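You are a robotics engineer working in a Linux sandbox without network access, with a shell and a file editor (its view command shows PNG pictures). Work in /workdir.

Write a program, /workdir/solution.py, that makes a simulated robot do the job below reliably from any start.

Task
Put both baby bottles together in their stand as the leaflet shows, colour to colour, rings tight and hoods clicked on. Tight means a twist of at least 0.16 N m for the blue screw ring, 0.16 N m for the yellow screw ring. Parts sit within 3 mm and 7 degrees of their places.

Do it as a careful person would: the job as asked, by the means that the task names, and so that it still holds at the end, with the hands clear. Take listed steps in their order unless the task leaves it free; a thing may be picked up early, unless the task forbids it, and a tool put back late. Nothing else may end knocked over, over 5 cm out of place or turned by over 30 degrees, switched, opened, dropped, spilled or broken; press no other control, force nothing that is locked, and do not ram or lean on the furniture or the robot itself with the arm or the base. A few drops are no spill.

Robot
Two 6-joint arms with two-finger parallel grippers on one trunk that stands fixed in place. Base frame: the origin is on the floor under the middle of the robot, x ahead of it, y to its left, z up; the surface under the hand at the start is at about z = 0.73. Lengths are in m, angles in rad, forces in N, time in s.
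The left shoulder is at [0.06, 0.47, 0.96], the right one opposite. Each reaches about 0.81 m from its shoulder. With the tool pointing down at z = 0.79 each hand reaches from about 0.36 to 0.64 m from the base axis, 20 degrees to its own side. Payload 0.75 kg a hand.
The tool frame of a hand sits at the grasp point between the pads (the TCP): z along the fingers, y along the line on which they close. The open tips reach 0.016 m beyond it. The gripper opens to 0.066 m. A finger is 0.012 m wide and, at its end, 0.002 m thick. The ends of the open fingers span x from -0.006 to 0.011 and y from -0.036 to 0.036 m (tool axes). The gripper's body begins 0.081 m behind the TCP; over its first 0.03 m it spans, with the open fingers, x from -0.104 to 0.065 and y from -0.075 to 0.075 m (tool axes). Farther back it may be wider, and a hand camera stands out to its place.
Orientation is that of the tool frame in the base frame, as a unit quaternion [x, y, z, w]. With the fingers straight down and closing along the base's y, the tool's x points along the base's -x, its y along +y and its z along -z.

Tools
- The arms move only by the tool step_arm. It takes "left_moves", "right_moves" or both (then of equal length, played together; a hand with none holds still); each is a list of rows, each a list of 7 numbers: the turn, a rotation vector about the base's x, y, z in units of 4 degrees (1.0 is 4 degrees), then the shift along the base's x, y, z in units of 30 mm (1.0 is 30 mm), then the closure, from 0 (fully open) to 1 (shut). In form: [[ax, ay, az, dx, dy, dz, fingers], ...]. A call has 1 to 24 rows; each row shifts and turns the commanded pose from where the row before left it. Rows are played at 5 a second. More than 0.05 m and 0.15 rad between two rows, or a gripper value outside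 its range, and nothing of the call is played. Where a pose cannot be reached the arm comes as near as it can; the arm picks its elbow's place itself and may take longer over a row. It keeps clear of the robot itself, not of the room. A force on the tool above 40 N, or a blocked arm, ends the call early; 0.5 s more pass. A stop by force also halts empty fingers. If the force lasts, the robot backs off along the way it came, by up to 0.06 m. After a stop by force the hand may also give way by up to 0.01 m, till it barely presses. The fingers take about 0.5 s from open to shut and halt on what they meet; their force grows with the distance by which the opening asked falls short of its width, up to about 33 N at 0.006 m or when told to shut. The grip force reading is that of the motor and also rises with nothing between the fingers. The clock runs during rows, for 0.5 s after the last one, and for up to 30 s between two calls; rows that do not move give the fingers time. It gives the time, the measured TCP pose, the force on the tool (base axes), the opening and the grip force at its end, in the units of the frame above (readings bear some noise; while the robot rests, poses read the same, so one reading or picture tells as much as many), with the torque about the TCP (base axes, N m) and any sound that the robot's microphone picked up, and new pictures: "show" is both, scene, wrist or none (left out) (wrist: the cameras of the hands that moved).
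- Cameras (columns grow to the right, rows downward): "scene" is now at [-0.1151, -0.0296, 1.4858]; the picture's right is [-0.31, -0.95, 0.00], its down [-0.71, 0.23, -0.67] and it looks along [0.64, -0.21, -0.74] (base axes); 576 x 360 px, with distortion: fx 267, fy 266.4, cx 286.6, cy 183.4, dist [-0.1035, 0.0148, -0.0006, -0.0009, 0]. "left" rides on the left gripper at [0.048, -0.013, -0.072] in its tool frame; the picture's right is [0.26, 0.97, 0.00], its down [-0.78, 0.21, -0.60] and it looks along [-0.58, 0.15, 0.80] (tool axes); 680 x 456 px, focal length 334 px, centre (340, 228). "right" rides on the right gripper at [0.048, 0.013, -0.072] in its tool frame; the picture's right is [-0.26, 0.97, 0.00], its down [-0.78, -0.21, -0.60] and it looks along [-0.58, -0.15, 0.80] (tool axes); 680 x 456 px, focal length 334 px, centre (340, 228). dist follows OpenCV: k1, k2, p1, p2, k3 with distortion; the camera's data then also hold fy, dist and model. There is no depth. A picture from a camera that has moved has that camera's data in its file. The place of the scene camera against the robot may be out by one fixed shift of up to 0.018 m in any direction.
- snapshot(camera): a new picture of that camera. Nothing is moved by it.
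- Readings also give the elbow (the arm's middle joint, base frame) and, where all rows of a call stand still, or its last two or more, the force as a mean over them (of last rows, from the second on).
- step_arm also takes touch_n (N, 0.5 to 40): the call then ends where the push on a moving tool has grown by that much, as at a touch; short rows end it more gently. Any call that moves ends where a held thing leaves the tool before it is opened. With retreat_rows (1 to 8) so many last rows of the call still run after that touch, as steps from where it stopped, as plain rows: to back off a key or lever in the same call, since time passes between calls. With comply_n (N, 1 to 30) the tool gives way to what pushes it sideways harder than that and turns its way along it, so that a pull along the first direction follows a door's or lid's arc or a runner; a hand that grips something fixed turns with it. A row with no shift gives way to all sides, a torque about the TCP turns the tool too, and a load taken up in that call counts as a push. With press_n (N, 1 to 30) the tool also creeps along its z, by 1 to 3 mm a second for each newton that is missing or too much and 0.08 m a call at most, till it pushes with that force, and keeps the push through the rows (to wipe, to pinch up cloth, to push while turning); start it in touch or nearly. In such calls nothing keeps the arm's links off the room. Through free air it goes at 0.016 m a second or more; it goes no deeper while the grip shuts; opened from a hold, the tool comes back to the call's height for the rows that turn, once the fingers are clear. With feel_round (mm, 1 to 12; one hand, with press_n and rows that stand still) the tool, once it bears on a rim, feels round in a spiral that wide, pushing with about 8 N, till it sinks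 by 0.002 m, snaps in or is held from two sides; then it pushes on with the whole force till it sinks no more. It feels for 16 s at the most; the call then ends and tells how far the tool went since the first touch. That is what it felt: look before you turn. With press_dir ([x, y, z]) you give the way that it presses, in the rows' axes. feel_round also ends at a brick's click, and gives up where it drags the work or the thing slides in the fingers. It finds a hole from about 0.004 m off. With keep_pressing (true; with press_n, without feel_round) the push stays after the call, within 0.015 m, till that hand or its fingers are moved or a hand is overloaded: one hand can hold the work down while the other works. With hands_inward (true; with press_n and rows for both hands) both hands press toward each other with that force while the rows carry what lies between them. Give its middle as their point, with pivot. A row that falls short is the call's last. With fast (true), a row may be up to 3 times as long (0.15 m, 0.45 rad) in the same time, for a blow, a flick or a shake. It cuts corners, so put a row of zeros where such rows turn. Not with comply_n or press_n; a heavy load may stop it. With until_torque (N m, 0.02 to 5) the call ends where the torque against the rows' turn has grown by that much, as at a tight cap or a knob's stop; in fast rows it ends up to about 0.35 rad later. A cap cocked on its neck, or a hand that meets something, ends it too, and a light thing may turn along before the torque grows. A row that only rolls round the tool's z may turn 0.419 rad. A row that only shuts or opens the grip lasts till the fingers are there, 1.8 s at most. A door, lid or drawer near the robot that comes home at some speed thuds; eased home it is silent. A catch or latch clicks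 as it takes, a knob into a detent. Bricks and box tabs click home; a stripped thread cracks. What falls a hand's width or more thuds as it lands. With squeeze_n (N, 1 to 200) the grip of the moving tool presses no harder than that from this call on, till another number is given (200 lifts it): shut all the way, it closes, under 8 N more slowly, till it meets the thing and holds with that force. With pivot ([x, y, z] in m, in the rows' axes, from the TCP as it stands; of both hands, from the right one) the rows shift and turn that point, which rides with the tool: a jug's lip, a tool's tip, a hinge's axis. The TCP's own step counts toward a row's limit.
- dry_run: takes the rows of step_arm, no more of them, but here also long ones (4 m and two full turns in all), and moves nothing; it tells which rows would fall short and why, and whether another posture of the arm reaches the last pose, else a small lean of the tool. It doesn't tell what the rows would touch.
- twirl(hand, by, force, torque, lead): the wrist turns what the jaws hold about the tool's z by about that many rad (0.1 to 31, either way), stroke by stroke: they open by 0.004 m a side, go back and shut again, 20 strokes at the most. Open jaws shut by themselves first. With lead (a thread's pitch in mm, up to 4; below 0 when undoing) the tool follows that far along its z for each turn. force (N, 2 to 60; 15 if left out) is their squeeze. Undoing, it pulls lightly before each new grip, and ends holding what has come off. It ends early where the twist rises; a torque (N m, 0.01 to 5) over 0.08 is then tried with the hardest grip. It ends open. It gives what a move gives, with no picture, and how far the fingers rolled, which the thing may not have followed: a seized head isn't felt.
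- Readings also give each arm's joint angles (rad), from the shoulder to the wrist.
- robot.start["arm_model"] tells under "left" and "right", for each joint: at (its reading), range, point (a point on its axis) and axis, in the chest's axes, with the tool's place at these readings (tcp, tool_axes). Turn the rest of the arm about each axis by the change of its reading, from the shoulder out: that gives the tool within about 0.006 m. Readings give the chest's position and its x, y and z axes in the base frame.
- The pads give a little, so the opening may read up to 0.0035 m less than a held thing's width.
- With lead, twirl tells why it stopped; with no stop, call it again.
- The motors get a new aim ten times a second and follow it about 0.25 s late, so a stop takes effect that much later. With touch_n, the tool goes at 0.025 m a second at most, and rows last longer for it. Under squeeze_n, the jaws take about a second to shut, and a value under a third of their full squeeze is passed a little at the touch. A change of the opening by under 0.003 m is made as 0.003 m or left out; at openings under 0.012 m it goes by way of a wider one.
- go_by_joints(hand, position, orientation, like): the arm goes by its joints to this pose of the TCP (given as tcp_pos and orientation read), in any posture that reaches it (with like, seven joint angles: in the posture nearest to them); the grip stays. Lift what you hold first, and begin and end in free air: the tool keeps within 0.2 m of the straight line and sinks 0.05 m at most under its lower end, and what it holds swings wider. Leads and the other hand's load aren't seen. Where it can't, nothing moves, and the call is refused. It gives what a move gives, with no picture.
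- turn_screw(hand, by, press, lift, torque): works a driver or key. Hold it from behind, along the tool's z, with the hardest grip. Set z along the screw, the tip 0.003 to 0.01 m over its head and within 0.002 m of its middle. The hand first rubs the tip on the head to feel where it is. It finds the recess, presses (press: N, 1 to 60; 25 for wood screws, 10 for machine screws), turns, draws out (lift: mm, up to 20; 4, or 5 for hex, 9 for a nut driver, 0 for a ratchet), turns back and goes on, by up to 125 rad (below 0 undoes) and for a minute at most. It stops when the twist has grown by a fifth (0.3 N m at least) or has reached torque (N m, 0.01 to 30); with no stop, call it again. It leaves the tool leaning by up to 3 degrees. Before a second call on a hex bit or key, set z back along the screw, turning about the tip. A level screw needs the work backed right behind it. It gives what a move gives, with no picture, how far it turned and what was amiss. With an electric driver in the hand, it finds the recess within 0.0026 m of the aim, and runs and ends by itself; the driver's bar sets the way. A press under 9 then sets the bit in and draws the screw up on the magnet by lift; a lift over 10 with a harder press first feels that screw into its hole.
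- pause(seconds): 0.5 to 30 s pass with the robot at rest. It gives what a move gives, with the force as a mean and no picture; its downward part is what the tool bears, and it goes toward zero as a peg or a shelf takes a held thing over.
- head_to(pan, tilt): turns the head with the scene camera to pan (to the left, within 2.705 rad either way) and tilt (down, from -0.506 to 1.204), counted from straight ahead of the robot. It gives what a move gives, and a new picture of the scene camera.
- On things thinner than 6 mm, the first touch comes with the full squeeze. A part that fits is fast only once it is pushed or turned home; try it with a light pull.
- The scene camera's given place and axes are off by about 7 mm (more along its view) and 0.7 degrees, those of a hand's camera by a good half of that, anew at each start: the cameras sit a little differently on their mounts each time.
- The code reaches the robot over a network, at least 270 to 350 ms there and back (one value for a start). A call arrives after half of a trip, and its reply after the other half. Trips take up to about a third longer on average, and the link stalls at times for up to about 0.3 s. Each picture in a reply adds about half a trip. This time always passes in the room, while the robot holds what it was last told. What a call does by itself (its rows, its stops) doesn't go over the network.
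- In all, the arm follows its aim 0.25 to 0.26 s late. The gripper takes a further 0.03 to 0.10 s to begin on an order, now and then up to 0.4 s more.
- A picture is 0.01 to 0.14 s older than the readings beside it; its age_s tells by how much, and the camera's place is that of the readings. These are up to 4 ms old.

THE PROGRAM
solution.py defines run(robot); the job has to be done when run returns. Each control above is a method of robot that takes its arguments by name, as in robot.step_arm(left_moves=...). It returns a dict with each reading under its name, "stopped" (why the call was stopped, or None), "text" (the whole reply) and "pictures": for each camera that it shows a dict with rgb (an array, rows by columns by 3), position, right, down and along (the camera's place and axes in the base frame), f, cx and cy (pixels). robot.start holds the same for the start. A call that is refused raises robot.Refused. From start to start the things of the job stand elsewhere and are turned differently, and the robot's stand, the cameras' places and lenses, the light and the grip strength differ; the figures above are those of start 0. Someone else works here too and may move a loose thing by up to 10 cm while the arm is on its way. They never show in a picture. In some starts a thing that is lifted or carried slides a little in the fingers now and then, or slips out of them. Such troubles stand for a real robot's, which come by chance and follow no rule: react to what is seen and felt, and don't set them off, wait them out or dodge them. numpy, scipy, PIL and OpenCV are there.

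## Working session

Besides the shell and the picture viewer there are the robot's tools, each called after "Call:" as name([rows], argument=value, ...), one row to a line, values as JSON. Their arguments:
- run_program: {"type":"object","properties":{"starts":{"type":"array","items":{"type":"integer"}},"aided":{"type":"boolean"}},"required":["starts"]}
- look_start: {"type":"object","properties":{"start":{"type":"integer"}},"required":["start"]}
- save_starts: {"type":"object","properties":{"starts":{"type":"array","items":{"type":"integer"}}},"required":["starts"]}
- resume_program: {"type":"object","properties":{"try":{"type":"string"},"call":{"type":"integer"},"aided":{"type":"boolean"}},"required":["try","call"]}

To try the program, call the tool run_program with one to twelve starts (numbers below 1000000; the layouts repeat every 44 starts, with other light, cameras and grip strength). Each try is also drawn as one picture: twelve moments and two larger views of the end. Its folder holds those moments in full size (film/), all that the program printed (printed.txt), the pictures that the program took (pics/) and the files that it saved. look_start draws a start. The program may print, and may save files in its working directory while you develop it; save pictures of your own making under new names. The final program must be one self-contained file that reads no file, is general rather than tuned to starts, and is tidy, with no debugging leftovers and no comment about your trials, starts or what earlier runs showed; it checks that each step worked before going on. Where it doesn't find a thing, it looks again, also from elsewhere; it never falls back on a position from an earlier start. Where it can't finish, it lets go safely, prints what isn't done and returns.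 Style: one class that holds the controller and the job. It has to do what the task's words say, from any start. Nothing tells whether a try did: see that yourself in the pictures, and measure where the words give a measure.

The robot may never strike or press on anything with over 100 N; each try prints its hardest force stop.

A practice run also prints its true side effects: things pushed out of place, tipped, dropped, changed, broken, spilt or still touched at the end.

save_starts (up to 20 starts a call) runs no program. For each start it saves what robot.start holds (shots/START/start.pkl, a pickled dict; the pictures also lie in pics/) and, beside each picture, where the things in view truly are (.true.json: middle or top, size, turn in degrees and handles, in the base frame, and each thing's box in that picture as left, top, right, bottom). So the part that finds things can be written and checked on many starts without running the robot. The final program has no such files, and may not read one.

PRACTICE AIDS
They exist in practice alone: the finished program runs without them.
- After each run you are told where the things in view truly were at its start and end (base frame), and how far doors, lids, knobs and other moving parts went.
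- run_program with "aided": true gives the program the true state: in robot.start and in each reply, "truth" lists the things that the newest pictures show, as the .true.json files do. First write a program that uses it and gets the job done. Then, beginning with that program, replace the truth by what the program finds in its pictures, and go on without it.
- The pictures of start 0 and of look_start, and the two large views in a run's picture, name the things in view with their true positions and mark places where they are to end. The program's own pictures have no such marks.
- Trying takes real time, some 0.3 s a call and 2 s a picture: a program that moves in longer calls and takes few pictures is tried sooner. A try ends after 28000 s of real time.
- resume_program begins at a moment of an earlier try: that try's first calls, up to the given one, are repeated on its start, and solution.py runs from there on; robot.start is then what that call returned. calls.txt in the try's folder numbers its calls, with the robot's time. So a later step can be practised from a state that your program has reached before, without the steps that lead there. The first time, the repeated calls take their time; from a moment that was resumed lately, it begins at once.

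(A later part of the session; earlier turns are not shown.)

Call:
run_program(starts=[0,1,2,13], aided=true)

```text
start 0: the program ran to its end; ended at 1637 s after 644 calls; force stops 0; side effects: none; picture: runs/033_start0/film.png
truly, at the start (base frame, m): blue baby bottle middle [0.466, -0.013, 0.796], turned -61.0 degrees; bottle teat middle [0.339, -0.103, 0.764], turned 94.0 degrees; yellow baby bottle middle [0.465, -0.388, 0.796], turned 48.0 degrees; bottle teat middle [0.551, -0.147, 0.764], turned -139.0 degrees; blue screw ring middle [0.313, -0.388, 0.75], turned 42.0 degrees; blue bottle hood middle [0.43, 0.067, 0.764], turned 90.0 degrees; yellow screw ring middle [0.333, -0.008, 0.75], turned 71.0 degrees; yellow bottle hood middle [0.431, -0.49, 0.754], turned 66.0 degrees; green draining board middle [0.42, -0.165, 0.735], turned -90.0 degrees; bottle stand middle [0.45, -0.165, 0.759], turned -90.0 degrees
truly, at the end (base frame, m): blue baby bottle middle [0.435, -0.125, 0.804], turned -99.0 degrees; yellow baby bottle middle [0.438, -0.236, 0.804], turned -32.0 degrees; bottle teat middle [0.438, -0.236, 0.878], turned -142.0 degrees; blue screw ring middle [0.435, -0.125, 0.859], turned -22.0 degrees; blue bottle hood middle [0.424, -0.133, 0.889], turned 67.0 degrees; yellow screw ring middle [0.438, -0.236, 0.859], turned 159.0 degrees; yellow bottle hood middle [0.431, -0.49, 0.754], turned 66.0 degrees; bottle stand middle [0.436, -0.18, 0.759], turned -88.0 degrees
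Trouble: the right arm stopped short: out of reach
Trouble: the blue bottle isn't where it was
Trouble: the blue bottle isn't where it was
Trouble: the blue bottle isn't where it was
Trouble: the blue bottle isn't where it was
Trouble: the blue bottle isn't where it was
Trouble: the blue bottle isn't where it was
Not done: put the hood for the blue socket in place; click the blue hood on; put the hood for the yellow socket in place; click the yellow hood on

start 1: the program ran to its end; ended at 1580 s after 669 calls; force stops 0; side effects: none; picture: runs/033_start1/film.png
truly, at the start (base frame, m): blue baby bottle middle [0.429, -0.172, 0.796], turned -128.0 degrees; bottle teat middle [0.335, -0.182, 0.764], turned -79.0 degrees; yellow baby bottle middle [0.54, -0.058, 0.796], turned 168.0 degrees; bottle teat middle [0.554, 0.034, 0.764], turned 157.0 degrees; blue screw ring middle [0.547, -0.175, 0.75], turned -160.0 degrees; blue bottle hood middle [0.409, 0.138, 0.764], turned -177.0 degrees; yellow screw ring middle [0.33, 0.121, 0.75], turned 137.0 degrees; yellow bottle hood middle [0.464, -0.333, 0.754], turned 120.0 degrees; bottle stand middle [0.45, -0.015, 0.759], turned -90.0 degrees; green draining board middle [0.42, -0.015, 0.735], turned -90.0 degrees; bottle leaflet middle [0.743, 0.06, 0.863], turned -101.0 degrees
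truly, at the end (base frame, m): blue baby bottle middle [0.447, 0.035, 0.804], turned -147.0 degrees; yellow baby bottle middle [0.45, -0.075, 0.804], turned 137.0 degrees; blue screw ring middle [0.447, 0.035, 0.859], turned 62.0 degrees; blue bottle hood middle [0.447, 0.035, 0.887], turned 156.0 degrees; yellow screw ring middle [0.45, -0.075, 0.859], turned -59.0 degrees; yellow bottle hood middle [0.45, -0.075, 0.887], turned 155.0 degrees
Both bottles are together in the stand.

start 2: the program ran to its end; ended at 1428 s after 627 calls; force stops 0; side effects: none; picture: runs/033_start2/film.png
truly, at the start (base frame, m): blue baby bottle middle [0.554, -0.03, 0.796], turned -142.0 degrees; bottle teat middle [0.306, -0.074, 0.764], turned 68.0 degrees; yellow baby bottle middle [0.476, -0.168, 0.796], turned 111.0 degrees; bottle teat middle [0.331, 0.056, 0.764], turned 71.0 degrees; blue screw ring middle [0.515, -0.259, 0.75], turned -61.0 degrees; blue bottle hood middle [0.43, 0.217, 0.764], turned 90.0 degrees; yellow screw ring middle [0.323, 0.223, 0.75], turned -40.0 degrees; yellow bottle hood middle [0.385, -0.238, 0.764], turned 79.0 degrees; bottle stand middle [0.45, -0.015, 0.759], turned -90.0 degrees; green draining board middle [0.42, -0.015, 0.735], turned -90.0 degrees; bottle leaflet middle [0.712, 0.096, 0.863], turned -91.0 degrees
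truly, at the end (base frame, m): blue baby bottle middle [0.446, 0.032, 0.804], turned -179.0 degrees; yellow baby bottle middle [0.446, -0.076, 0.804], turned 70.0 degrees; blue screw ring middle [0.446, 0.032, 0.859], turned 111.0 degrees; blue bottle hood middle [0.446, 0.032, 0.887], turned 74.0 degrees; yellow screw ring middle [0.446, -0.076, 0.859], turned 121.0 degrees; yellow bottle hood middle [0.446, -0.076, 0.887], turned 79.0 degrees
Trouble: the yellow ring isn't where it was
Trouble: the yellow bottle isn't where it was
Trouble: the yellow hood isn't seen clearly in the fingers
Both bottles are together in the stand.

start 13: the program ran to its end; ended at 1228 s after 464 calls; force stops 1, the hardest at 40 N; side effects: none; picture: runs/033_start13/film.png
truly, at the start (base frame, m): blue baby bottle middle [0.5, 0.098, 0.796], turned 70.0 degrees; bottle teat middle [0.304, -0.075, 0.764], turned 80.0 degrees; yellow baby bottle middle [0.455, -0.256, 0.796], turned -105.0 degrees; bottle teat middle [0.495, -0.089, 0.764], turned -43.0 degrees; blue screw ring middle [0.308, -0.265, 0.75], turned 42.0 degrees; blue bottle hood middle [0.38, 0.167, 0.764], turned 90.0 degrees; yellow screw ring middle [0.274, -0.168, 0.75], turned 61.0 degrees; yellow bottle hood middle [0.386, -0.344, 0.764], turned -92.0 degrees; bottle stand middle [0.4, -0.065, 0.759], turned -90.0 degrees; green draining board middle [0.37, -0.065, 0.735], turned -90.0 degrees
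truly, at the end (base frame, m): blue baby bottle middle [0.4, -0.017, 0.804], turned -24.0 degrees; bottle teat middle [0.4, -0.016, 0.878], turned 26.0 degrees; yellow baby bottle middle [0.4, -0.126, 0.804], turned -90.0 degrees; bottle teat middle [0.401, -0.126, 0.878], turned -58.0 degrees; blue screw ring middle [0.4, -0.017, 0.859], turned 153.0 degrees; blue bottle hood middle [0.38, 0.167, 0.764], turned 90.0 degrees; yellow screw ring middle [0.257, -0.125, 0.75], turned 38.0 degrees; yellow bottle hood middle [0.386, -0.344, 0.764], turned -92.0 degrees
Trouble: the right arm stopped short: stopped in row 1 (right hand): the force on the tool passed its limit at 40 N (the readings are from after the stop); the commanded pose is now the measured one
Trouble: the yellow bottle isn't where it was
Trouble: the yellow bottle isn't where it was
Trouble: the yellow bottle isn't where it was
Trouble: the yellow bottle isn't where it was
Trouble: the right arm stopped short: out of reach
Trouble: the yellow bottle isn't where it was
Not done: put the ring for the yellow socket in place; tighten the yellow ring; put the hood for the blue socket in place; click the blue hood on; put the hood for the yellow socket in place; click the yellow hood on
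```

```bash
cd /workdir && grep -v "guess\|confirm \|lower \|settle\|turn [0-9]" runs/033_start1/notes.txt | cut -c1-200 | head -230
```

```text
== look at the table  call 0 t=0.0 cpu 0
calibrate green board 0.96 white stand 0.94 blue bottle 0.96 yellow bottle 0.94 tan teat 0.91 tan teat 0.90 blue ring 0.88 yellow ring 0.90 blue hood 0.99 yellow hood 0.93
calibrate green board 0.96 white stand 0.94 blue bottle 0.96 yellow bottle 0.94 tan teat 0.91 tan teat 0.90 blue ring 0.88 yellow ring 0.89 blue hood 0.99 yellow hood 0.93
== put the bottle for the blue socket in place  call 47 t=130.7 cpu 18
   plan tan teat->blue left lean 0.40 cost 0.35+0.87 from [0.563 0.031 0.74 ] to [0.545 0.207 0.74 ] tilt 0.00 early True
      near tan teat 0.94 moved [-0.5  0.3  1.1]
      lowered miss [ 2.1 -0.7  1.6] F [-5.5, 5.6, 2.2] w 0.066
      gripped 0.0291 4.0
   plan tan teat->blue left lean 0.40 cost 0.00+0.88 from [0.563 0.031 0.741] to [0.545 0.207 0.74 ] tilt 0.00 early True
      held 0.92 (1) w 0.0268 foot [ 6.2  0.  27.9] -> [ 4.9  0.  28.1] axis [-0.389  0.    -0.921] -> [-0.346 -0.016 -0.938]
      lowered miss [ 0.6  0.1 -0.2] F [-6.8, 3.7, 8.5] w 0.0276
   plan blue bottle->blue right lean 0.40 cost 0.23+0.33 from [ 0.437 -0.175  0.74 ] to [0.459 0.037 0.748] tilt 0.00 early False
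      near blue bottle 0.95 moved [ 0.1 -0.4  0.6]
      lowered miss [-1.4  1.3  1.2] F [0.9, 0.7, 2.0] w 0.066
      gripped 0.0525 19.3
   plan blue bottle->blue right lean 0.40 cost 0.00+0.33 from [ 0.437 -0.175  0.741] to [0.459 0.037 0.748] tilt 0.00 early False
      held 0.68 (1) w 0.0523 foot [27.7  0.  67.9] -> [27.6 -0.2 68.8] axis [-0.389  0.    -0.921] -> [-0.39   0.001 -0.921]
      near white stand 0.63 moved [-0.5 -0.8  0.3]
      held 0.73 (1) w 0.0523 foot [27.6 -0.2 68.8] -> [27.4 -0.4 68.9] axis [-0.39   0.001 -0.921] -> [-0.389  0.004 -0.921]
      near white stand 0.90 moved [-0.3 -0.5  0.3]
      held 0.77 (1) w 0.0523 foot [27.4 -0.4 68.9] -> [27.4 -0.5 68.9] axis [-0.389  0.004 -0.921] -> [-0.39   0.007 -0.921]
      lined up 0.036 [-0.7 -1.  -1.3] tilt 0.006 TRUE d [-1. -1.] z 0.783 tilt 1 mine z 0.7829
      lowered miss [-0.8 -0.5  0.3] F [1.3, 0.9, 6.0] w 0.0523
      held 0.81 (1) w 0.0523 foot [27.4 -0.5 68.9] -> [27.5 -0.4 68.9] axis [-0.39   0.007 -0.921] -> [-0.391  0.006 -0.921]
      lined up 0 [ 1.   0.8 -0.3] tilt 0.006 TRUE d [1. 1.] z 0.748 tilt 0 mine z 0.7479
      near white stand 0.97 moved [-1.1 -0.5  0.1]
   on seat 0.81 [1.6 1.3 0. ] tilt 0.004 TRUE d [1. 1.] z 0.748 tilt 0 mine z 0.7483
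== put the bottle for the yellow socket in place  call 108 t=288.6 cpu 25
   plan yellow bottle->yellow right lean 0.40 cost 0.26+0.17 from [ 0.548 -0.061  0.741] to [ 0.457 -0.074  0.748] tilt 0.00 early False
      near yellow bottle 0.93 moved [ 0.  -0.1  0.2]
      lowered miss [-0.5  1.1 -0.4] F [-0.3, -0.1, 0.5] w 0.066
      gripped 0.0530 18.7
   plan yellow bottle->yellow right lean 0.40 cost 0.00+0.17 from [ 0.548 -0.061  0.741] to [ 0.457 -0.074  0.748] tilt 0.00 early False
      held 0.64 (1) w 0.053 foot [24.6  0.  68.2] -> [21.7 -0.6 69.9] axis [-0.389  0.    -0.921] -> [-0.346  0.005 -0.938]
      near white stand 0.94 moved [ 1.3  0.8 -0.5]
      held 0.59 (6) w 0.053 foot [21.7 -0.6 69.9] -> [21.7 -0.5 69.9] axis [-0.346  0.005 -0.938] -> [-0.346  0.006 -0.938]
      near white stand 0.93 moved [ 0.2 -0.3 -0.1]
      held 0.61 (1) w 0.053 foot [21.7 -0.5 69.9] -> [21.7 -0.6 69.9] axis [-0.346  0.006 -0.938] -> [-0.346  0.006 -0.938]
      lined up 0.036 [-0.  -0.4 -0.1] tilt 0.006 TRUE d [1. 0.] z 0.783 tilt 1 mine z 0.7836
      lowered miss [-1.5 -0.1 -0.8] F [-1.6, -0.5, 6.3] w 0.053
      held 0.67 (1) w 0.053 foot [21.7 -0.6 69.9] -> [21.7 -0.5 69.9] axis [-0.346  0.006 -0.938] -> [-0.346  0.005 -0.938]
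      lined up 0 [1.5 0.8 0.7] tilt 0.008 TRUE d [2. 1.] z 0.748 tilt 0 mine z 0.7484
      near white stand 0.91 moved [-0.2 -0.1  0.2]
   on seat 0.84 [1.2 0.9 0.7] tilt 0.003 TRUE d [2. 1.] z 0.748 tilt 0 mine z 0.7486
== put the teat for the blue socket in place  call 139 t=357.3 cpu 27
   plan tan teat->blue left lean 0.20 cost 0.04+0.13 from [0.545 0.207 0.74 ] to [0.458 0.037 0.854] tilt 0.00 early False
      near tan teat 0.96 moved [ 0.5 -2.5  1.1]
      lowered miss [0.3 0.5 0.3] F [0.0, -0.1, 2.5] w 0.066
      gripped 0.0268 2.8
   plan tan teat->blue left lean 0.20 cost 0.00+0.12 from [0.545 0.204 0.741] to [0.458 0.037 0.854] tilt 0.00 early False
      held 0.96 (1) w 0.026 foot [ 3.4  0.  28.2] -> [ 3.8 -0.3 28.1] axis [-0.199  0.    -0.98 ] -> [-0.213 -0.004 -0.977]
      near blue bottle 0.96 moved [0.5 0.3 0.7]
      held 0.93 (1) w 0.026 foot [ 3.8 -0.3 28.1] -> [ 3.9 -0.2 28.1] axis [-0.213 -0.004 -0.977] -> [-0.218 -0.006 -0.976]
      near blue bottle 0.96 moved [-0.  -0.   0.3]
      held 0.94 (1) w 0.026 foot [ 3.9 -0.2 28.1] -> [ 4.  -0.3 27.7] axis [-0.218 -0.006 -0.976] -> [-0.205 -0.007 -0.979]
      lined up 0.011 [-0.5  0.4 -0.5] tilt 0.020 TRUE d [0. 0.] z 0.863 tilt 1 mine z 0.8653
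      lowered miss [-0.6  1.1 -3.7] F [-3.3, 4.5, 8.5] w 0.026
      held 0.90 (1) w 0.026 foot [ 4.  -0.3 27.7] -> [ 4.1 -0.3 27.6] axis [-0.205 -0.007 -0.979] -> [-0.242  0.004 -0.97 ]
      lined up 0 [ 0.8 -0.8  0.5] tilt 0.030 TRUE d [0. 0.] z 0.854 tilt 1 mine z 0.8553
      near blue bottle 0.93 moved [ 0.8 -0.8 -0.2]
   on seat 0.96 [0.1 0.2 0.8] tilt 0.008 TRUE d [1. 0.] z 0.854 tilt 0 mine z 0.8553
== put the teat for the yellow socket in place  call 166 t=420.4 cpu 29
   plan tan teat->yellow right lean 0.20 cost 0.08+0.06 from [ 0.343 -0.184  0.74 ] to [ 0.459 -0.073  0.854] tilt 0.00 early False
      near tan teat 0.93 moved [ 0.7 -0.4  0. ]
      lowered miss [-0.5  1.4  1.2] F [-0.1, -1.4, 2.8] w 0.066
      gripped 0.0283 10.1
   plan tan teat->yellow right lean 0.20 cost 0.00+0.06 from [ 0.344 -0.185  0.74 ] to [ 0.459 -0.073  0.854] tilt 0.00 early False
      held 0.97 (1) w 0.0265 foot [ 3.7  0.  29. ] -> [ 4.7  0.1 29.2] axis [-0.199  0.    -0.98 ] -> [-0.215  0.002 -0.977]
      near yellow bottle 0.87 moved [-0.2 -0.2  0.4]
      held 0.94 (1) w 0.0265 foot [ 4.7  0.1 29.2] -> [ 4.8  0.1 29.2] axis [-0.215  0.002 -0.977] -> [-0.216  0.002 -0.976]
      near yellow bottle 0.94 moved [0.2 0.  0. ]
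      held 0.91 (1) w 0.0265 foot [ 4.8  0.1 29.2] -> [ 4.9  0.  29. ] axis [-0.216  0.002 -0.976] -> [-0.213  0.004 -0.977]
      lined up 0.011 [0.1 0.3 0.2] tilt 0.002 TRUE d [0. 0.] z 0.864 tilt 1 mine z 0.8653
      lowered miss [-0.8 -0.4 -0.5] F [-0.2, -1.2, 5.0] w 0.0265
      held 0.92 (1) w 0.0265 foot [ 4.9  0.  29. ] -> [ 5.2  0.1 29.1] axis [-0.213  0.004 -0.977] -> [-0.242  0.004 -0.97 ]
      lined up 0 [0.8 0.3 0.3] tilt 0.023 TRUE d [1. 1.] z 0.854 tilt 0 mine z 0.8545
      near yellow bottle 0.86 moved [-0.2  0.4 -0.2]
   on seat 0.92 [-0.  -0.   0.9] tilt 0.004 TRUE d [0. 0.] z 0.854 tilt 0 mine z 0.8549
== put the ring for the blue socket in place  call 194 t=486.5 cpu 31
   plan blue ring->blue right lean 0.20 cost 0.04+0.72 from [ 0.555 -0.178  0.741] to [0.314 0.003 0.74 ] tilt 0.00 early False
      near blue ring 0.99 moved [-0.7 -0.7  0.9]
      lowered miss [0.7 0.3 0.9] F [-0.7, -0.3, 1.7] w 0.066
      gripped 0.0541 19.0
   plan blue ring->blue right lean 0.20 cost 0.00+1.33 from [ 0.555 -0.178  0.742] to [0.352 0.044 0.74 ] tilt 0.00 early False
      held 0.97 (1) w 0.0541 foot [ 0.2  0.  18.1] -> [-0.8 -0.  19.4] axis [-0.199  0.    -0.98 ] -> [-0.134  0.003 -0.991]
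      lowered miss [-0.3 -1.2  0.5] F [-0.8, 0.9, 4.8] w 0.0541
   plan blue ring->blue left lean 0.20 cost 0.05+0.12 from [0.352 0.044 0.74 ] to [0.459 0.036 0.856] tilt 0.00 early False
      near blue ring 0.99 moved [0.7 3.7 1.3]
      lowered miss [0.1 0.  0.1] F [1.1, -1.0, 1.7] w 0.066
      gripped 0.0533 19.5
   plan blue ring->blue left lean 0.20 cost 0.00+0.12 from [0.353 0.048 0.741] to [0.459 0.036 0.856] tilt 0.00 early False
      held 0.97 (1) w 0.0533 foot [ 2.   0.  19.5] -> [ 1.  -0.3 20.6] axis [-0.199  0.    -0.98 ] -> [-0.175 -0.001 -0.985]
      near blue bottle 0.88 moved [0.1 0.1 0.1]
      held 0.95 (1) w 0.0533 foot [ 1.  -0.3 20.6] -> [ 1.  -0.4 20.6] axis [-0.175 -0.001 -0.985] -> [-0.175  0.002 -0.985]
      near blue bottle 0.82 moved [-0.5 -0.  -0. ]
      held 0.95 (1) w 0.0533 foot [ 1.  -0.4 20.6] -> [ 1.3 -0.3 20.3] axis [-0.175  0.002 -0.985] -> [-0.179 -0.001 -0.984]
      lined up 0.014 [0.  0.4 0.6] tilt 0.003 TRUE d [1. 0.] z 0.869 tilt 1 mine z 0.8705
      lowered miss [-1.2  1.  -0.2] F [2.5, -1.0, 7.8] w 0.0533
      held 0.88 (1) w 0.0533 foot [ 1.3 -0.3 20.3] -> [ 1.4 -0.3 20.1] axis [-0.179 -0.001 -0.984] -> [-0.179 -0.002 -0.984]
      lined up 0 [ 1.2 -1.2  0.2] tilt 0.005 TRUE d [ 0. -1.] z 0.855 tilt 1 mine z 0.8561
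      near blue bottle 0.97 moved [-0.2 -0.5 -0.2]
   on seat 0.95 [-0.8  0.4  0.8] tilt 0.016 TRUE d [0. 0.] z 0.855 tilt 0 mine z 0.8564
== tighten the blue ring  call 252 t=632.6 cpu 37
   stroke left lean 0.20 spins 0.37 -2.03
      near blue bottle 0.80 moved [-0.6 -0.6  1.4]
   ring 0.85 height 107.0 -> 107.3 TRUE z 0.855 rel 358 bottle -113.0 [0.45, 0.039, 0.804] stand yaw -90.0
      near blue bottle 0.82 moved [-0.4 -0.6  0.3]
   ring 0.83 height 107.3 -> 106.6 TRUE z 0.855 rel 358 bottle -113.0 [0.45, 0.039, 0.804] stand yaw -90.0
      gripped 0.0460 33.0
      near blue bottle 0.77 moved [-1.7 -1.3  0.2]
   ring 0.80 height 106.6 -> 106.0 TRUE z 0.854 rel 223 bottle -115.0 [0.448, 0.038, 0.804] stand yaw -90.0
      gripped 0.0463 33.2
      near blue bottle 0.76 moved [-1.5 -0.7  0.1]
   ring 0.78 height 106.0 -> 104.9 TRUE z 0.853 rel 88 bottle -116.0 [0.447, 0.038, 0.804] stand yaw -89.0
      gripped 0.0463 33.1
      near blue bottle 0.75 moved [-0.5 -0.4 -0.1]
   ring 0.77 height 104.9 -> 104.0 TRUE z 0.852 rel 315 bottle -118.0 [0.447, 0.038, 0.804] stand yaw -89.0
      gripped 0.0463 32.6
      near blue bottle 0.72 moved [-0.9 -2.1  0.3]
   ring 0.72 height 104.0 -> 102.8 TRUE z 0.85 rel 180 bottle -119.0 [0.446, 0.036, 0.804] stand yaw -89.0
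      gripped 0.0463 33.4
      near blue bottle 0.70 moved [-0.3 -0.3 -0. ]
   ring 0.72 height 102.8 -> 101.8 TRUE z 0.849 rel 46 bottle -121.0 [0.445, 0.035, 0.804] stand yaw -89.0
      gripped 0.0463 33.5
      near blue bottle 0.73 moved [-0.4 -0.7 -0.3]
   ring 0.73 height 101.8 -> 101.1 TRUE z 0.849 rel 272 bottle -123.0 [0.445, 0.034, 0.804] stand yaw -89.0
      gripped 0.0468 32.8
      near blue bottle 0.76 moved [-0.1  0.  -0.3]
   ring 0.79 height 101.1 -> 100.6 TRUE z 0.849 rel 208 bottle -150.0 [0.445, 0.034, 0.804] stand yaw -89.0
== put the ring for the yellow socket in place  call 372 t=886.8 cpu 40
   plan yellow ring->yellow right lean 0.40 cost 0.29+0.17 from [0.339 0.119 0.74 ] to [ 0.457 -0.077  0.855] tilt 0.00 early False
      near yellow ring 0.98 moved [-0.7 -1.8  0.4]
      lowered miss [ 0.1  0.9 -0.1] F [-0.1, -0.5, 2.0] w 0.066
      gripped 0.0541 18.3
   plan yellow ring->yellow right lean 0.40 cost 0.00+0.17 from [0.338 0.117 0.74 ] to [ 0.457 -0.077  0.855] tilt 0.00 early False
      held 0.92 (1) w 0.0541 foot [ 3.   0.  18.9] -> [ 1.3 -0.  21. ] axis [-0.389  0.    -0.921] -> [-0.372  0.004 -0.928]
      near yellow bottle 0.91 moved [-0.6 -0.5  0.9]
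      held 0.93 (1) w 0.0541 foot [ 1.3 -0.  21. ] -> [ 1.1 -0.1 21.1] axis [-0.372  0.004 -0.928] -> [-0.37   0.005 -0.929]
      near yellow bottle 0.92 moved [ 0.1 -0.1  0.4]
      held 0.94 (1) w 0.0541 foot [ 1.1 -0.1 21.1] -> [ 1.8  0.  20.4] axis [-0.37   0.005 -0.929] -> [-0.38   0.008 -0.925]
      lined up 0.014 [-0.6 -1.1  0.9] tilt 0.013 TRUE d [1. 0.] z 0.87 tilt 1 mine z 0.8712
      held 0.96 (1) w 0.0541 foot [ 1.8  0.  20.4] -> [ 1.7  0.  20.4] axis [-0.38   0.008 -0.925] -> [-0.379  0.009 -0.925]
      lined up 0.014 [-0.3 -0.6  0.2] tilt 0.004 TRUE d [0. 0.] z 0.87 tilt 1 mine z 0.8705
      lowered miss [-1.4 -0.6  0.4] F [-0.4, -0.1, 6.2] w 0.0541
      held 0.85 (1) w 0.0538 foot [ 1.7  0.  20.4] -> [ 1.6 -0.  20.4] axis [-0.379  0.009 -0.925] -> [-0.403  0.012 -0.915]
      lined up 0 [ 1.6  0.9 -0.2] tilt 0.016 TRUE d [2. 1.] z 0.855 tilt 2 mine z 0.8561
      near yellow bottle 0.89 moved [-1.6 -0.4 -0.8]
   on seat 0.91 [-0.3 -0.1 -0.2] tilt 0.012 TRUE d [0. 0.] z 0.855 tilt 0 mine z 0.8554
== tighten the yellow ring  call 407 t=973.8 cpu 42
   stroke right lean 0.00 spins 2.58 -1.02
      near yellow bottle 0.87 moved [0.1 0.  0.4]
   ring 0.86 height 107.0 -> 107.9 TRUE z 0.855 rel 313 bottle 169.0 [0.447, -0.075, 0.804] stand yaw -89.0
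      near yellow bottle 0.76 moved [ 0.3 -0.2  0.1]
   ring 0.65 height 107.9 -> 108.0 TRUE z 0.855 rel 313 bottle 169.0 [0.447, -0.075, 0.804] stand yaw -89.0
      gripped 0.0463 33.0
      near yellow bottle 0.67 moved [ 1.  -0.4  0.2]
   ring 0.73 height 108.0 -> 106.1 TRUE z 0.853 rel 110 bottle 167.0 [0.447, -0.075, 0.804] stand yaw -89.0
      gripped 0.0463 32.6
      near yellow bottle 0.67 moved [ 2.1 -0.   0.5]
   ring 0.70 height 106.1 -> 103.9 TRUE z 0.852 rel 269 bottle 165.0 [0.448, -0.075, 0.804] stand yaw -89.0
      gripped 0.0465 33.0
      near yellow bottle 0.63 moved [-0.4 -0.1  0. ]
   ring 0.71 height 103.9 -> 101.9 TRUE z 0.85 rel 67 bottle 163.0 [0.448, -0.075, 0.804] stand yaw -89.0
      gripped 0.0465 32.9
      near yellow bottle 0.76 moved [1.6 0.1 0.1]
   ring 0.72 height 101.9 -> 101.0 TRUE z 0.849 rel 225 bottle 161.0 [0.45, -0.075, 0.804] stand yaw -89.0
      gripped 0.0530 33.2
      gripped 0.0460 33.2
      near yellow bottle 0.78 moved [ 0.2 -0.8  0. ]
   ring 0.72 height 101.0 -> 100.8 TRUE z 0.849 rel 163 bottle 139.0 [0.45, -0.075, 0.804] stand yaw -89.0
== put the hood for the blue socket in place  call 516 t=1211.1 cpu 44
   plan blue hood->blue left lean 0.20 cost 0.12+0.15 from [0.418 0.135 0.74 ] to [0.449 0.025 0.865] tilt 0.00 early False
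      near blue hood 1.00 moved [-0.1 -0.2  0.6]
      lowered miss [ 1.1 -0.2  0.5] F [1.4, -1.2, 1.7] w 0.0658
      gripped 0.0517 8.7
   plan blue hood->blue left lean 0.20 cost 0.00+0.15 from [0.418 0.135 0.741] to [0.449 0.025 0.865] tilt 0.00 early False
      held 0.73 (1) w 0.0515 foot [ 1.9  0.  23.4] -> [ 2.2 -0.3 24.2] axis [-0.199  0.    -0.98 ] -> [-0.229  0.004 -0.973]
      near blue bottle 0.94 moved [ 5.1  6.8 -0.3]
      held 0.65 (1) w 0.0515 foot [ 2.2 -0.3 24.2] -> [ 2.3 -0.4 24.3] axis [-0.229  0.004 -0.973] -> [-0.234  0.007 -0.972]
      near blue bottle 0.90 moved [-0.1  0.2 -0.1]
      held 0.67 (1) w 0.0528 foot [ 2.3 -0.4 24.3] -> [ 2.5 -0.5 24. ] axis [-0.234  0.007 -0.972] -> [-0.239  0.007 -0.971]
      lined up 0.012 [-0.3  0.2 -0.4] tilt 0.012 TRUE d [0. 0.] z 0.874 tilt 2 mine z 0.8763
      lowered miss [-1.4  1.8  0.8] F [3.9, -4.6, 8.4] w 0.0528
      held 0.62 (3) w 0.0528 foot [ 2.5 -0.5 24. ] -> [ 5.8 -0.5 23.2] axis [-0.239  0.007 -0.971] -> [-0.448  0.    -0.894]
      lined up 0 [-0.9  0.5 -0.9] tilt 0.217 TRUE d [ 1. -1.] z 0.863 tilt 0 mine z 0.8638
      held 0.61 (1) w 0.0528 foot [ 5.8 -0.5 23.2] -> [ 3.1 -0.4 24.3] axis [-0.448  0.    -0.894] -> [-0.3   -0.004 -0.954]
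      near blue bottle 0.93 moved [0.3 0.7 0.1]
      held 0.65 (1) w 0.0528 foot [ 3.1 -0.4 24.3] -> [ 2.6 -0.4 23.8] axis [-0.3   -0.004 -0.954] -> [-0.254  0.003 -0.967]
      lined up 0.012 [ 0.6 -0.2 -0.5] tilt 0.045 TRUE d [-1.  1.] z 0.873 tilt 5 mine z 0.8763
      lowered miss [-0.7  2.   0.9] F [2.7, -2.0, 6.0] w 0.0528
      held 0.65 (3) w 0.0528 foot [ 2.6 -0.4 23.8] -> [ 5.3 -0.6 23.6] axis [-0.254  0.003 -0.967] -> [-0.443 -0.001 -0.896]
      lined up 0 [-1.4 -0.3 -1.6] tilt 0.194 TRUE d [0. 0.] z 0.863 tilt 0 mine z 0.8632
      held 0.70 (6) w 0.0528 foot [ 5.3 -0.6 23.6] -> [ 0.1 -0.8 24.2] axis [-0.443 -0.001 -0.896] -> [-0.075 -0.002 -0.997]
      near blue bottle 0.94 moved [ 0.2 -0.1  0.1]
      held 0.77 (1) w 0.0528 foot [ 0.1 -0.8 24.2] -> [ 2.5 -0.3 23.4] axis [-0.075 -0.002 -0.997] -> [-0.256 -0.002 -0.967]
      lined up 0.012 [-1.2  2.   1.9] tilt 0.190 TRUE d [ 1. -1.] z 0.873 tilt 9 mine z 0.8788
      held 0.69 (1) w 0.0525 foot [ 2.5 -0.3 23.4] -> [ 2.6 -0.1 25.2] axis [-0.256 -0.002 -0.967] -> [-0.262 -0.007 -0.965]
      lined up 0.012 [ 0.4 -0.3 -1. ] tilt 0.012 TRUE d [-5.  3.] z 0.869 tilt 15 mine z 0.8759
      lowered miss [0.2 0.8 2.5] F [0.4, -0.3, 4.6] w 0.0528
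      held 0.70 (1) w 0.0528 foot [ 2.6 -0.1 25.2] -> [ 1.8  0.4 25.2] axis [-0.262 -0.007 -0.965] -> [-0.333 -0.004 -0.943]
      lined up 0 [ 0.6 -1.1 -2.5] tilt 0.077 TRUE d [ 0. -2.] z 0.862 tilt 5 mine z 0.8624
      near blue bottle 0.92 moved [ 0.5 -0.4  0.2]
   on seat 0.88 [ 0.1  0.7 -0.8] tilt 0.039 TRUE d [0. 1.] z 0.864 tilt 0 mine z 0.8643
== click the blue hood on  call 572 t=1350.5 cpu 46
      near blue bottle 0.87 moved [-0.4  0.3 -0.4]
      lowered miss [-0.1  1.1 -0.9] F [3.2, -1.9, 4.2] w 0.0
      press 6.0 F [-2.6, 2.5, 9.2] p [-1.3  0.1 -0.6]
      press 12.0 F [-1.9, 2.2, 17.3] p [-1.8  0.6 -1.1]
      press 18.0 F [-2.5, 4.0, 21.8] p [-2.3  1.1 -1.1]
   ! t=1371.7 call 583 None ['heard: snap']
      press 24.0 F [7.2, -6.9, 29.5] p [-2.   0.9 -1.4]
      near blue bottle 0.93 moved [ 0.5 -0.3 -0.5]
== put the hood for the yellow socket in place  call 587 t=1378.1 cpu 46
   plan yellow hood->yellow right lean 0.20 cost 0.07+0.06 from [ 0.472 -0.335  0.73 ] to [ 0.46  -0.08   0.865] tilt 0.00 early False
      near yellow hood 0.66 moved [ 0.2 -0.5 -0.5]
      lowered miss [0.5 0.7 0.8] F [-0.6, -0.7, 2.2] w 0.066
      gripped 0.0520 8.6
   plan yellow hood->yellow right lean 0.20 cost 0.00+0.06 from [ 0.472 -0.336  0.73 ] to [ 0.46  -0.08   0.865] tilt 0.00 early False
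      held 0.46 (6) w 0.052 foot [ 2.7  0.  23.5] -> [ 2.3 -0.3 24.2] axis [-0.199  0.    -0.98 ] -> [-0.22  -0.003 -0.976]
      near yellow bottle 0.93 moved [-1.9  0.7 -0.2]
      held 0.50 (6) w 0.052 foot [ 2.3 -0.3 24.2] -> [ 3.1 -0.1 25.3] axis [-0.22  -0.003 -0.976] -> [-0.315 -0.001 -0.949]
      near yellow bottle 0.84 moved [ 0.1  0.1 -0.1]
      held 0.59 (6) w 0.0533 foot [ 3.1 -0.1 25.3] -> [ 2.8 -0.  22.9] axis [-0.315 -0.001 -0.949] -> [-0.225 -0.002 -0.974]
      lined up 0.012 [-0.2 -0.7  2. ] tilt 0.088 TRUE d [-2. -3.] z 0.874 tilt 7 mine z 0.8783
      held 0.56 (6) w 0.0533 foot [ 2.8 -0.  22.9] -> [ 0.9  0.3 23.2] axis [-0.225 -0.002 -0.974] -> [-0.019  0.002 -1.   ]
      lined up 0.012 [0.5 1.5 0.6] tilt 0.207 TRUE d [-1. -1.] z 0.875 tilt 2 mine z 0.8770
      held 0.47 (6) w 0.0533 foot [ 0.9  0.3 23.2] -> [ 2.5 -0.2 22.2] axis [-0.019  0.002 -1.   ] -> [-0.175 -0.    -0.985]
      lined up 0.012 [-0.9 -1.6  0.2] tilt 0.164 TRUE d [2. 1.] z 0.87 tilt 10 mine z 0.8766
      lowered miss [-2.7 -1.   1.1] F [5.7, 4.8, 7.7] w 0.0533
      held 0.57 (6) w 0.0533 foot [ 2.5 -0.2 22.2] -> [ 4.3  0.3 22.1] axis [-0.175 -0.    -0.985] -> [-0.348 -0.006 -0.938]
```

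View /workdir/runs/033_start1/film.png

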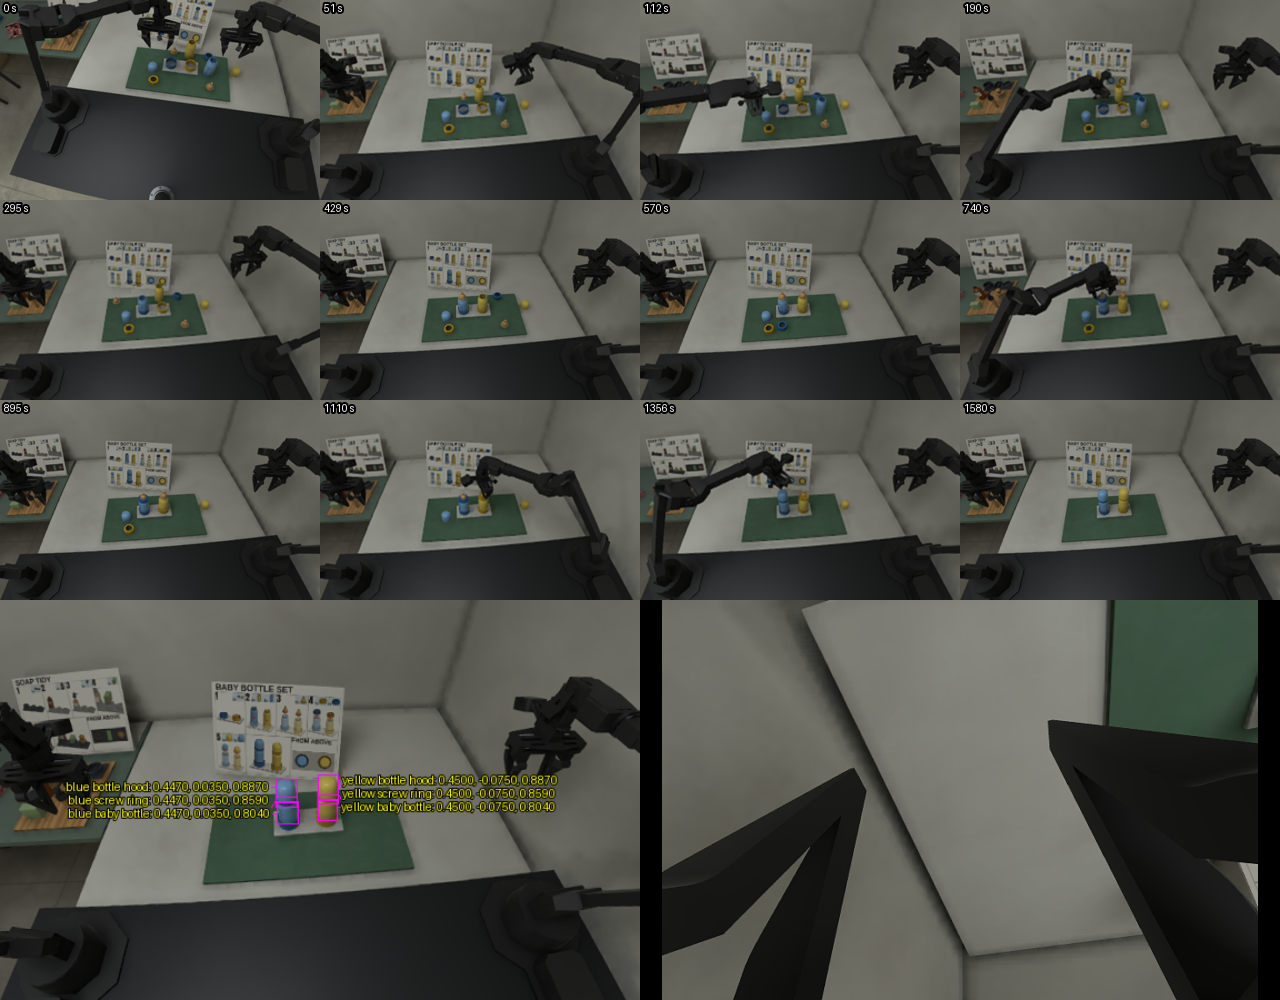

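```bash
cd /workdir && grep -v "guess\|confirm \|lower \|settle\|turn [0-9]" runs/033_start0/notes.txt | cut -c1-180 | awk '/== tighten the blue/{f=1} f' | grep -v "gripped 0.046\|lowered" | head -120
```

```text
== tighten the blue ring  call 235 t=599.1 cpu 30
   stroke right lean 0.00 spins 2.55 -1.05
      near blue bottle 0.83 moved [ 0.3 -0.2  0.4]
   ring 0.83 height 107.0 -> 107.7 TRUE z 0.855 rel 227 bottle -66.0 [0.44, -0.114, 0.804] stand yaw -86.0
      near blue bottle 0.74 moved [ 0.  -0.3 -0.2]
   ring 0.71 height 107.7 -> 107.6 TRUE z 0.855 rel 227 bottle -66.0 [0.44, -0.114, 0.804] stand yaw -86.0
      near blue bottle 0.73 moved [ 0.4 -1.1 -0.1]
   ring 0.77 height 107.6 -> 106.2 TRUE z 0.853 rel 26 bottle -69.0 [0.44, -0.115, 0.804] stand yaw -86.0
      near blue bottle 0.70 moved [-0.8 -0.9  0.6]
   ring 0.76 height 106.2 -> 104.8 TRUE z 0.852 rel 184 bottle -69.0 [0.439, -0.115, 0.804] stand yaw -86.0
      near blue bottle 0.69 moved [ 0.4 -1.3  0.3]
   ring 0.77 height 104.8 -> 103.2 TRUE z 0.85 rel 341 bottle -64.0 [0.44, -0.116, 0.804] stand yaw -86.0
      near blue bottle 0.73 moved [-0.1 -0.7  0.5]
   ring 0.81 height 103.2 -> 101.4 TRUE z 0.849 rel 140 bottle -66.0 [0.439, -0.117, 0.804] stand yaw -86.0
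      near blue bottle 0.79 moved [0.  0.3 0.1]
   ring 0.80 height 101.4 -> 100.7 TRUE z 0.849 rel 77 bottle -93.0 [0.439, -0.116, 0.804] stand yaw -86.0
== put the ring for the yellow socket in place  call 337 t=821.3 cpu 33
   plan yellow ring->yellow right lean 0.00 cost 0.00+0.01 from [ 0.337 -0.008  0.74 ] to [ 0.454 -0.223  0.855] tilt 0.00 early False
      near yellow ring 0.88 moved [-0.5 -0.3  1.7]
      gripped 0.0541 18.2
   plan yellow ring->yellow right lean 0.00 cost 0.00+0.01 from [ 0.337 -0.008  0.742] to [ 0.454 -0.223  0.855] tilt 0.00 early False
      held 0.90 (1) w 0.0541 foot [-1.3  0.  18.2] -> [-0.5  0.3 18.7] axis [-0.  0. -1.] -> [ 0.029  0.008 -1.   ]
      near yellow bottle 0.81 moved [-2.3 -2.8 -0.1]
      held 0.92 (1) w 0.0541 foot [-0.5  0.3 18.7] -> [-0.6  0.3 18.8] axis [ 0.029  0.008 -1.   ] -> [ 0.03   0.009 -1.   ]
      near yellow bottle 0.85 moved [-0.1  0.1  0.4]
      held 0.93 (1) w 0.0541 foot [-0.6  0.3 18.8] -> [-0.5  0.3 18.7] axis [ 0.03   0.009 -1.   ] -> [ 0.023  0.01  -1.   ]
      lined up 0.014 [-0.1 -0.1  1.5] tilt 0.004 TRUE d [1. 0.] z 0.869 tilt 1 mine z 0.8709
      held 0.85 (1) w 0.0541 foot [-0.5  0.3 18.7] -> [ 0.   0.3 18.2] axis [ 0.023  0.01  -1.   ] -> [ 0.01   0.017 -1.   ]
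      lined up 0 [ 0.  -0.2  1.1] tilt 0.003 TRUE d [1. 0.] z 0.854 tilt 1 mine z 0.8565
      near yellow bottle 0.76 moved [-3.   0.4  1.3]
   on seat 0.86 [ 0.7 -0.3  1.1] tilt 0.036 TRUE d [0. 0.] z 0.855 tilt 0 mine z 0.8577
== tighten the yellow ring  call 367 t=894.4 cpu 34
   stroke right lean 0.00 spins 2.36 -1.24
      near yellow bottle 0.86 moved [ 1.7 -1.3  1.1]
   ring 0.93 height 107.0 -> 107.4 TRUE z 0.855 rel 335 bottle 66.0 [0.447, -0.225, 0.804] stand yaw -86.0
      near yellow bottle 0.77 moved [ 0.2 -1.   0.6]
   ring 0.74 height 107.4 -> 107.0 TRUE z 0.855 rel 335 bottle 66.0 [0.447, -0.225, 0.804] stand yaw -86.0
      near yellow bottle 0.60 moved [-2.3 -3.5 -0.2]
   ring 0.65 height 107.0 -> 106.9 TRUE z 0.853 rel 133 bottle 64.0 [0.444, -0.229, 0.804] stand yaw -86.0
      near yellow bottle 0.51 moved [-1.5 -3.  -0.2]
   ring 0.58 height 106.9 -> 106.4 TRUE z 0.852 rel 291 bottle 63.0 [0.442, -0.231, 0.804] stand yaw -87.0
      gripped 0.0205 33.0
      near yellow bottle 0.58 moved [-2.9 -1.4  0.1]
   ring 0.70 height 106.4 -> 103.4 TRUE z 0.85 rel 89 bottle 63.0 [0.44, -0.233, 0.804] stand yaw -88.0
      near yellow bottle 0.63 moved [-1.4 -2.5 -0.5]
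   ring 0.62 height 103.4 -> 102.8 TRUE z 0.849 rel 250 bottle 60.0 [0.438, -0.236, 0.804] stand yaw -88.0
      near yellow bottle 0.67 moved [-0.1 -0.4 -0.4]
   ring 0.73 height 102.8 -> 102.3 TRUE z 0.849 rel 192 bottle 12.0 [0.438, -0.236, 0.804] stand yaw -88.0
      near yellow bottle 0.72 moved [-0.8  0.8 -0.4]
   ring 0.76 height 102.3 -> 101.1 TRUE z 0.849 rel 191 bottle -32.0 [0.438, -0.236, 0.804] stand yaw -88.0
== put the hood for the blue socket in place  call 488 t=1163.9 cpu 37
   plan blue hood->blue right lean 0.40 cost 0.28+0.16 from [0.434 0.067 0.74 ] to [ 0.42  -0.118  0.866] tilt 0.00 early False
      near blue hood 1.00 moved [-1.  -1.3  0.9]
      gripped 0.0517 7.6
   plan blue hood->blue right lean 0.40 cost 0.00+0.16 from [0.433 0.066 0.741] to [ 0.42  -0.118  0.866] tilt 0.00 early False
      held 0.81 (1) w 0.0517 foot [ 6.   0.  22.5] -> [ 5.6  0.4 22.8] axis [-0.389  0.    -0.921] -> [-0.368 -0.008 -0.93 ]
      near blue bottle 0.19 moved [ 3.9 -5.8 -0.1]
  !! the blue bottle isn't where it was t=1225.1 calls=506
   plan blue hood->blue right lean 0.38 cost 0.00+0.16 from [ 0.418 -0.115  0.934] to [ 0.513 -0.143  0.866] tilt 0.00 early False
      held 0.77 (1) w 0.0517 foot [ 5.6  0.4 22.8] -> [ 5.6  0.3 24.1] axis [-0.368 -0.008 -0.93 ] -> [-0.385 -0.009 -0.923]
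      near blue bottle 0.00 moved [0. 0. 0.]
  !! the blue bottle isn't where it was t=1250.6 calls=510
   plan blue hood->blue right lean 0.40 cost 0.17+0.16 from [0.386 0.082 0.74 ] to [ 0.409 -0.12   0.866] tilt 0.00 early False
      near blue hood 0.97 moved [-0.5 -0.3  0.7]
      gripped 0.0520 8.3
   plan blue hood->blue right lean 0.40 cost 0.00+0.16 from [0.385 0.082 0.741] to [ 0.409 -0.12   0.866] tilt 0.00 early False
      held 0.75 (1) w 0.0517 foot [ 6.7  0.  22.5] -> [ 6.1  0.3 21.9] axis [-0.389  0.    -0.921] -> [-0.383 -0.012 -0.924]
      near blue bottle 0.07 moved [3.7 0.6 0. ]
  !! the blue bottle isn't where it was t=1329.9 calls=536
   plan blue hood->blue right lean 0.20 cost 0.21+0.04 from [0.386 0.059 0.74 ] to [ 0.408 -0.12   0.866] tilt 0.00 early False
      near blue hood 0.99 moved [ 0.4 -0.1  1.5]
      gripped 0.0520 8.9
   plan blue hood->blue right lean 0.20 cost 0.00+0.04 from [0.387 0.059 0.741] to [ 0.408 -0.12   0.866] tilt 0.00 early False
      held 0.80 (1) w 0.0517 foot [ 3.8  0.  22.5] -> [ 4.2  0.1 23.2] axis [-0.199  0.    -0.98 ] -> [-0.246  0.    -0.969]
      near blue bottle 0.24 moved [ 6.4 -8.3  0.1]
  !! the blue bottle isn't where it was t=1397.7 calls=562
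   plan blue hood->blue right lean 0.00 cost 0.04+0.00 from [0.348 0.019 0.74 ] to [ 0.409 -0.12   0.866] tilt 0.00 early False
      near blue hood 1.00 moved [0.5 0.8 1.6]
      gripped 0.0520 8.9
   plan blue hood->blue right lean 0.00 cost 0.00+0.00 from [0.349 0.02  0.742] to [ 0.409 -0.12   0.866] tilt 0.00 early False
      held 0.66 (1) w 0.0515 foot [-1.   0.  21.3] -> [-0.1 -0.1 22.5] axis [-0.  0. -1.] -> [-0.079  0.003 -0.997]
      near blue bottle 0.28 moved [ 9.1 -7.3  0.1]
  !! the blue bottle isn't where it was t=1481.4 calls=589
   plan blue hood->blue right lean 0.00 cost 0.04+0.00 from [0.346 0.018 0.74 ] to [ 0.435 -0.122  0.866] tilt 0.00 early False
      near blue hood 1.00 moved [0.4 1.  1.7]
      gripped 0.0515 8.7
   plan blue hood->blue right lean 0.00 cost 0.00+0.00 from [0.346 0.019 0.741] to [ 0.435 -0.122  0.866] tilt 0.00 early False
      held 0.73 (1) w 0.0515 foot [-0.2  0.  22.5] -> [ 0.   0.1 23.5] axis [-0.  0. -1.] -> [-0.004 -0.    -1.   ]
      near blue bottle 0.63 moved [-2.6 -6.1  0. ]
      held 0.75 (1) w 0.0515 foot [ 0.   0.1 23.5] -> [-0.1  0.2 23.7] axis [-0.004 -0.    -1.   ] -> [ 0.004  0.001 -1.   ]
      near blue bottle 0.64 moved [-0.9 -1.2 -0. ]
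      held 0.65 (1) w 0.0528 foot [-0.1  0.2 23.7] -> [ 0.2  0.4 23.1] axis [ 0.004  0.001 -1.   ] -> [ 0.006  0.    -1.   ]
      lined up 0.012 [-0.6  0.2  1.1] tilt 0.008 TRUE d [-8. -4.] z 0.878 tilt 1 mine z 0.8795
      held 0.61 (2) w 0.0528 foot [ 0.2  0.4 23.1] -> [-1.2  0.1 27.3] axis [ 0.006  0.    -1.   ] -> [ 0.    -0.001 -1.   ]
      lined up 0 [ 0.9 -0.8 -7.8] tilt 0.008 TRUE d [-13.  -8.] z 0.852 tilt 22 mine z 0.8586
      held 0.63 (1) w 0.0528 foot [-1.2  0.1 27.3] -> [ 1.   1.1 23.9] axis [ 0.    -0.001 -1.   ] -> [ 0.116  0.008 -0.993]
      near blue bottle 0.65 moved [ 0.1 -0.  -0.1]
      held 0.72 (1) w 0.0528 foot [ 1.   1.1 23.9] -> [ 1.1  1.6 22. ] axis [ 0.116  0.008 -0.993] -> [ 0.181  0.022 -0.983]
      lined up 0.012 [-0.3  0.1  3.8] tilt 0.067 TRUE d [-9. -4.] z 0.872 tilt 17 mine z 0.8821
      held 0.80 (1) w 0.0528 foot [ 1.1  1.6 22. ] -> [ 0.   1.8 21.8] axis [ 0.181  0.022 -0.983] -> [ 0.215  0.02  -0.976]
      lined up 0.012 [0.5 1.2 0.1] tilt 0.035 TRUE d [-8. -4.] z 0.871 tilt 13 mine z 0.8784
      held 0.85 (1) w 0.0528 foot [ 0.   1.8 21.8] -> [-0.1  1.5 21.6] axis [ 0.215  0.02  -0.976] -> [ 0.232  0.024 -0.972]
      lined up 0.012 [ 0.3 -1.8 -0.2] tilt 0.024 TRUE d [-8. -6.] z 0.871 tilt 12 mine z 0.8781
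      held 0.85 (1) w 0.0528 foot [-0.1  1.5 21.6] -> [ 1.9  1.  23.5] axis [ 0.232  0.024 -0.972] -> [ 0.231  0.02  -0.973]
      lined up 0 [-0.5 -1.3 -2. ] tilt 0.013 TRUE d [-8. -7.] z 0.855 tilt 20 mine z 0.8644
      near blue bottle 0.42 moved [-4.8 -1.2  0.1]
  !! the blue bottle isn't where it was t=1630.9 calls=643
```

```bash
cd /workdir && awk '/== tighten the blue/{f=1} /== put the ring for the yellow/{f=0} f' runs/033_start1/notes.txt | cut -c1-150 | grep "turn\|ring" | (head -22; echo; tail -18)
```

```text
== tighten the blue ring  call 252 t=632.6 cpu 37
   ring 0.85 height 107.0 -> 107.3 TRUE z 0.855 rel 358 bottle -113.0 [0.45, 0.039, 0.804] stand yaw -90.0
      turn 4 F [8.7, -12.8, -1.0] T [0.07, 0.01, 0.13] w 0.066 p [450.6  33.4 893.7]
      turn 8 F [3.9, -6.2, -0.5] T [-0.04, -0.05, 0.06] w 0.066 p [451.   34.5 893.5]
      turn 12 F [8.6, -10.0, 1.1] T [0.11, 0.03, 0.05] w 0.066 p [451.9  34.1 892.9]
      turn 16 F [-5.6, 4.9, -0.7] T [0.0, -0.05, 0.03] w 0.066 p [450.6  36.7 899.3]
      turn 20 F [-6.7, 5.7, -0.4] T [0.04, -0.03, 0.08] w 0.066 p [452.8  35.8 904.3]
      turn 24 F [-9.5, 9.6, -2.5] T [0.02, -0.07, 0.1] w 0.066 p [453.7  36.1 905. ]
   ring 0.83 height 107.3 -> 106.6 TRUE z 0.855 rel 358 bottle -113.0 [0.45, 0.039, 0.804] stand yaw -90.0
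      turn 4 F [5.0, -4.6, 37.8] T [0.23, 0.04, 0.17] w 0.046 p [453.9  36.  886.7]
      turn 8 F [7.3, -6.5, 37.5] T [0.28, 0.11, 0.12] w 0.046 p [454.4  36.9 886.4]
      turn 12 F [7.5, -7.0, 36.5] T [0.38, -0.02, 0.11] w 0.046 p [456.   38.8 886.3]
      turn 16 F [-6.9, 8.5, 28.3] T [-0.08, -0.41, 0.1] w 0.046 p [456.1  40.4 886.2]
      turn 20 F [-8.0, 8.5, 27.9] T [-0.13, -0.4, 0.09] w 0.046 p [457.9  40.5 886.2]
      turn 24 F [-9.1, 9.3, 28.8] T [-0.11, -0.33, 0.16] w 0.046 p [459.2  39.4 885.9]
   ring 0.80 height 106.6 -> 106.0 TRUE z 0.854 rel 223 bottle -115.0 [0.448, 0.038, 0.804] stand yaw -90.0
      turn 4 F [7.4, -8.4, 35.4] T [0.31, 0.04, 0.12] w 0.0463 p [453.1  35.2 885.5]
      turn 8 F [7.9, -9.0, 34.5] T [0.24, 0.08, 0.12] w 0.0463 p [453.3  36.7 885.3]
      turn 12 F [9.3, -7.9, 34.0] T [0.23, -0.05, 0.11] w 0.0463 p [454.5  38.  885.1]
      turn 16 F [-0.8, 1.1, 29.2] T [0.24, -0.19, 0.08] w 0.0463 p [455.   40.4 885.1]
      turn 20 F [-6.5, 7.2, 27.4] T [-0.06, -0.44, 0.15] w 0.0463 p [456.6  40.2 884.8]
      turn 24 F [-9.5, 9.7, 28.0] T [-0.17, -0.48, 0.16] w 0.0463 p [458.7  39.1 884.6]
```

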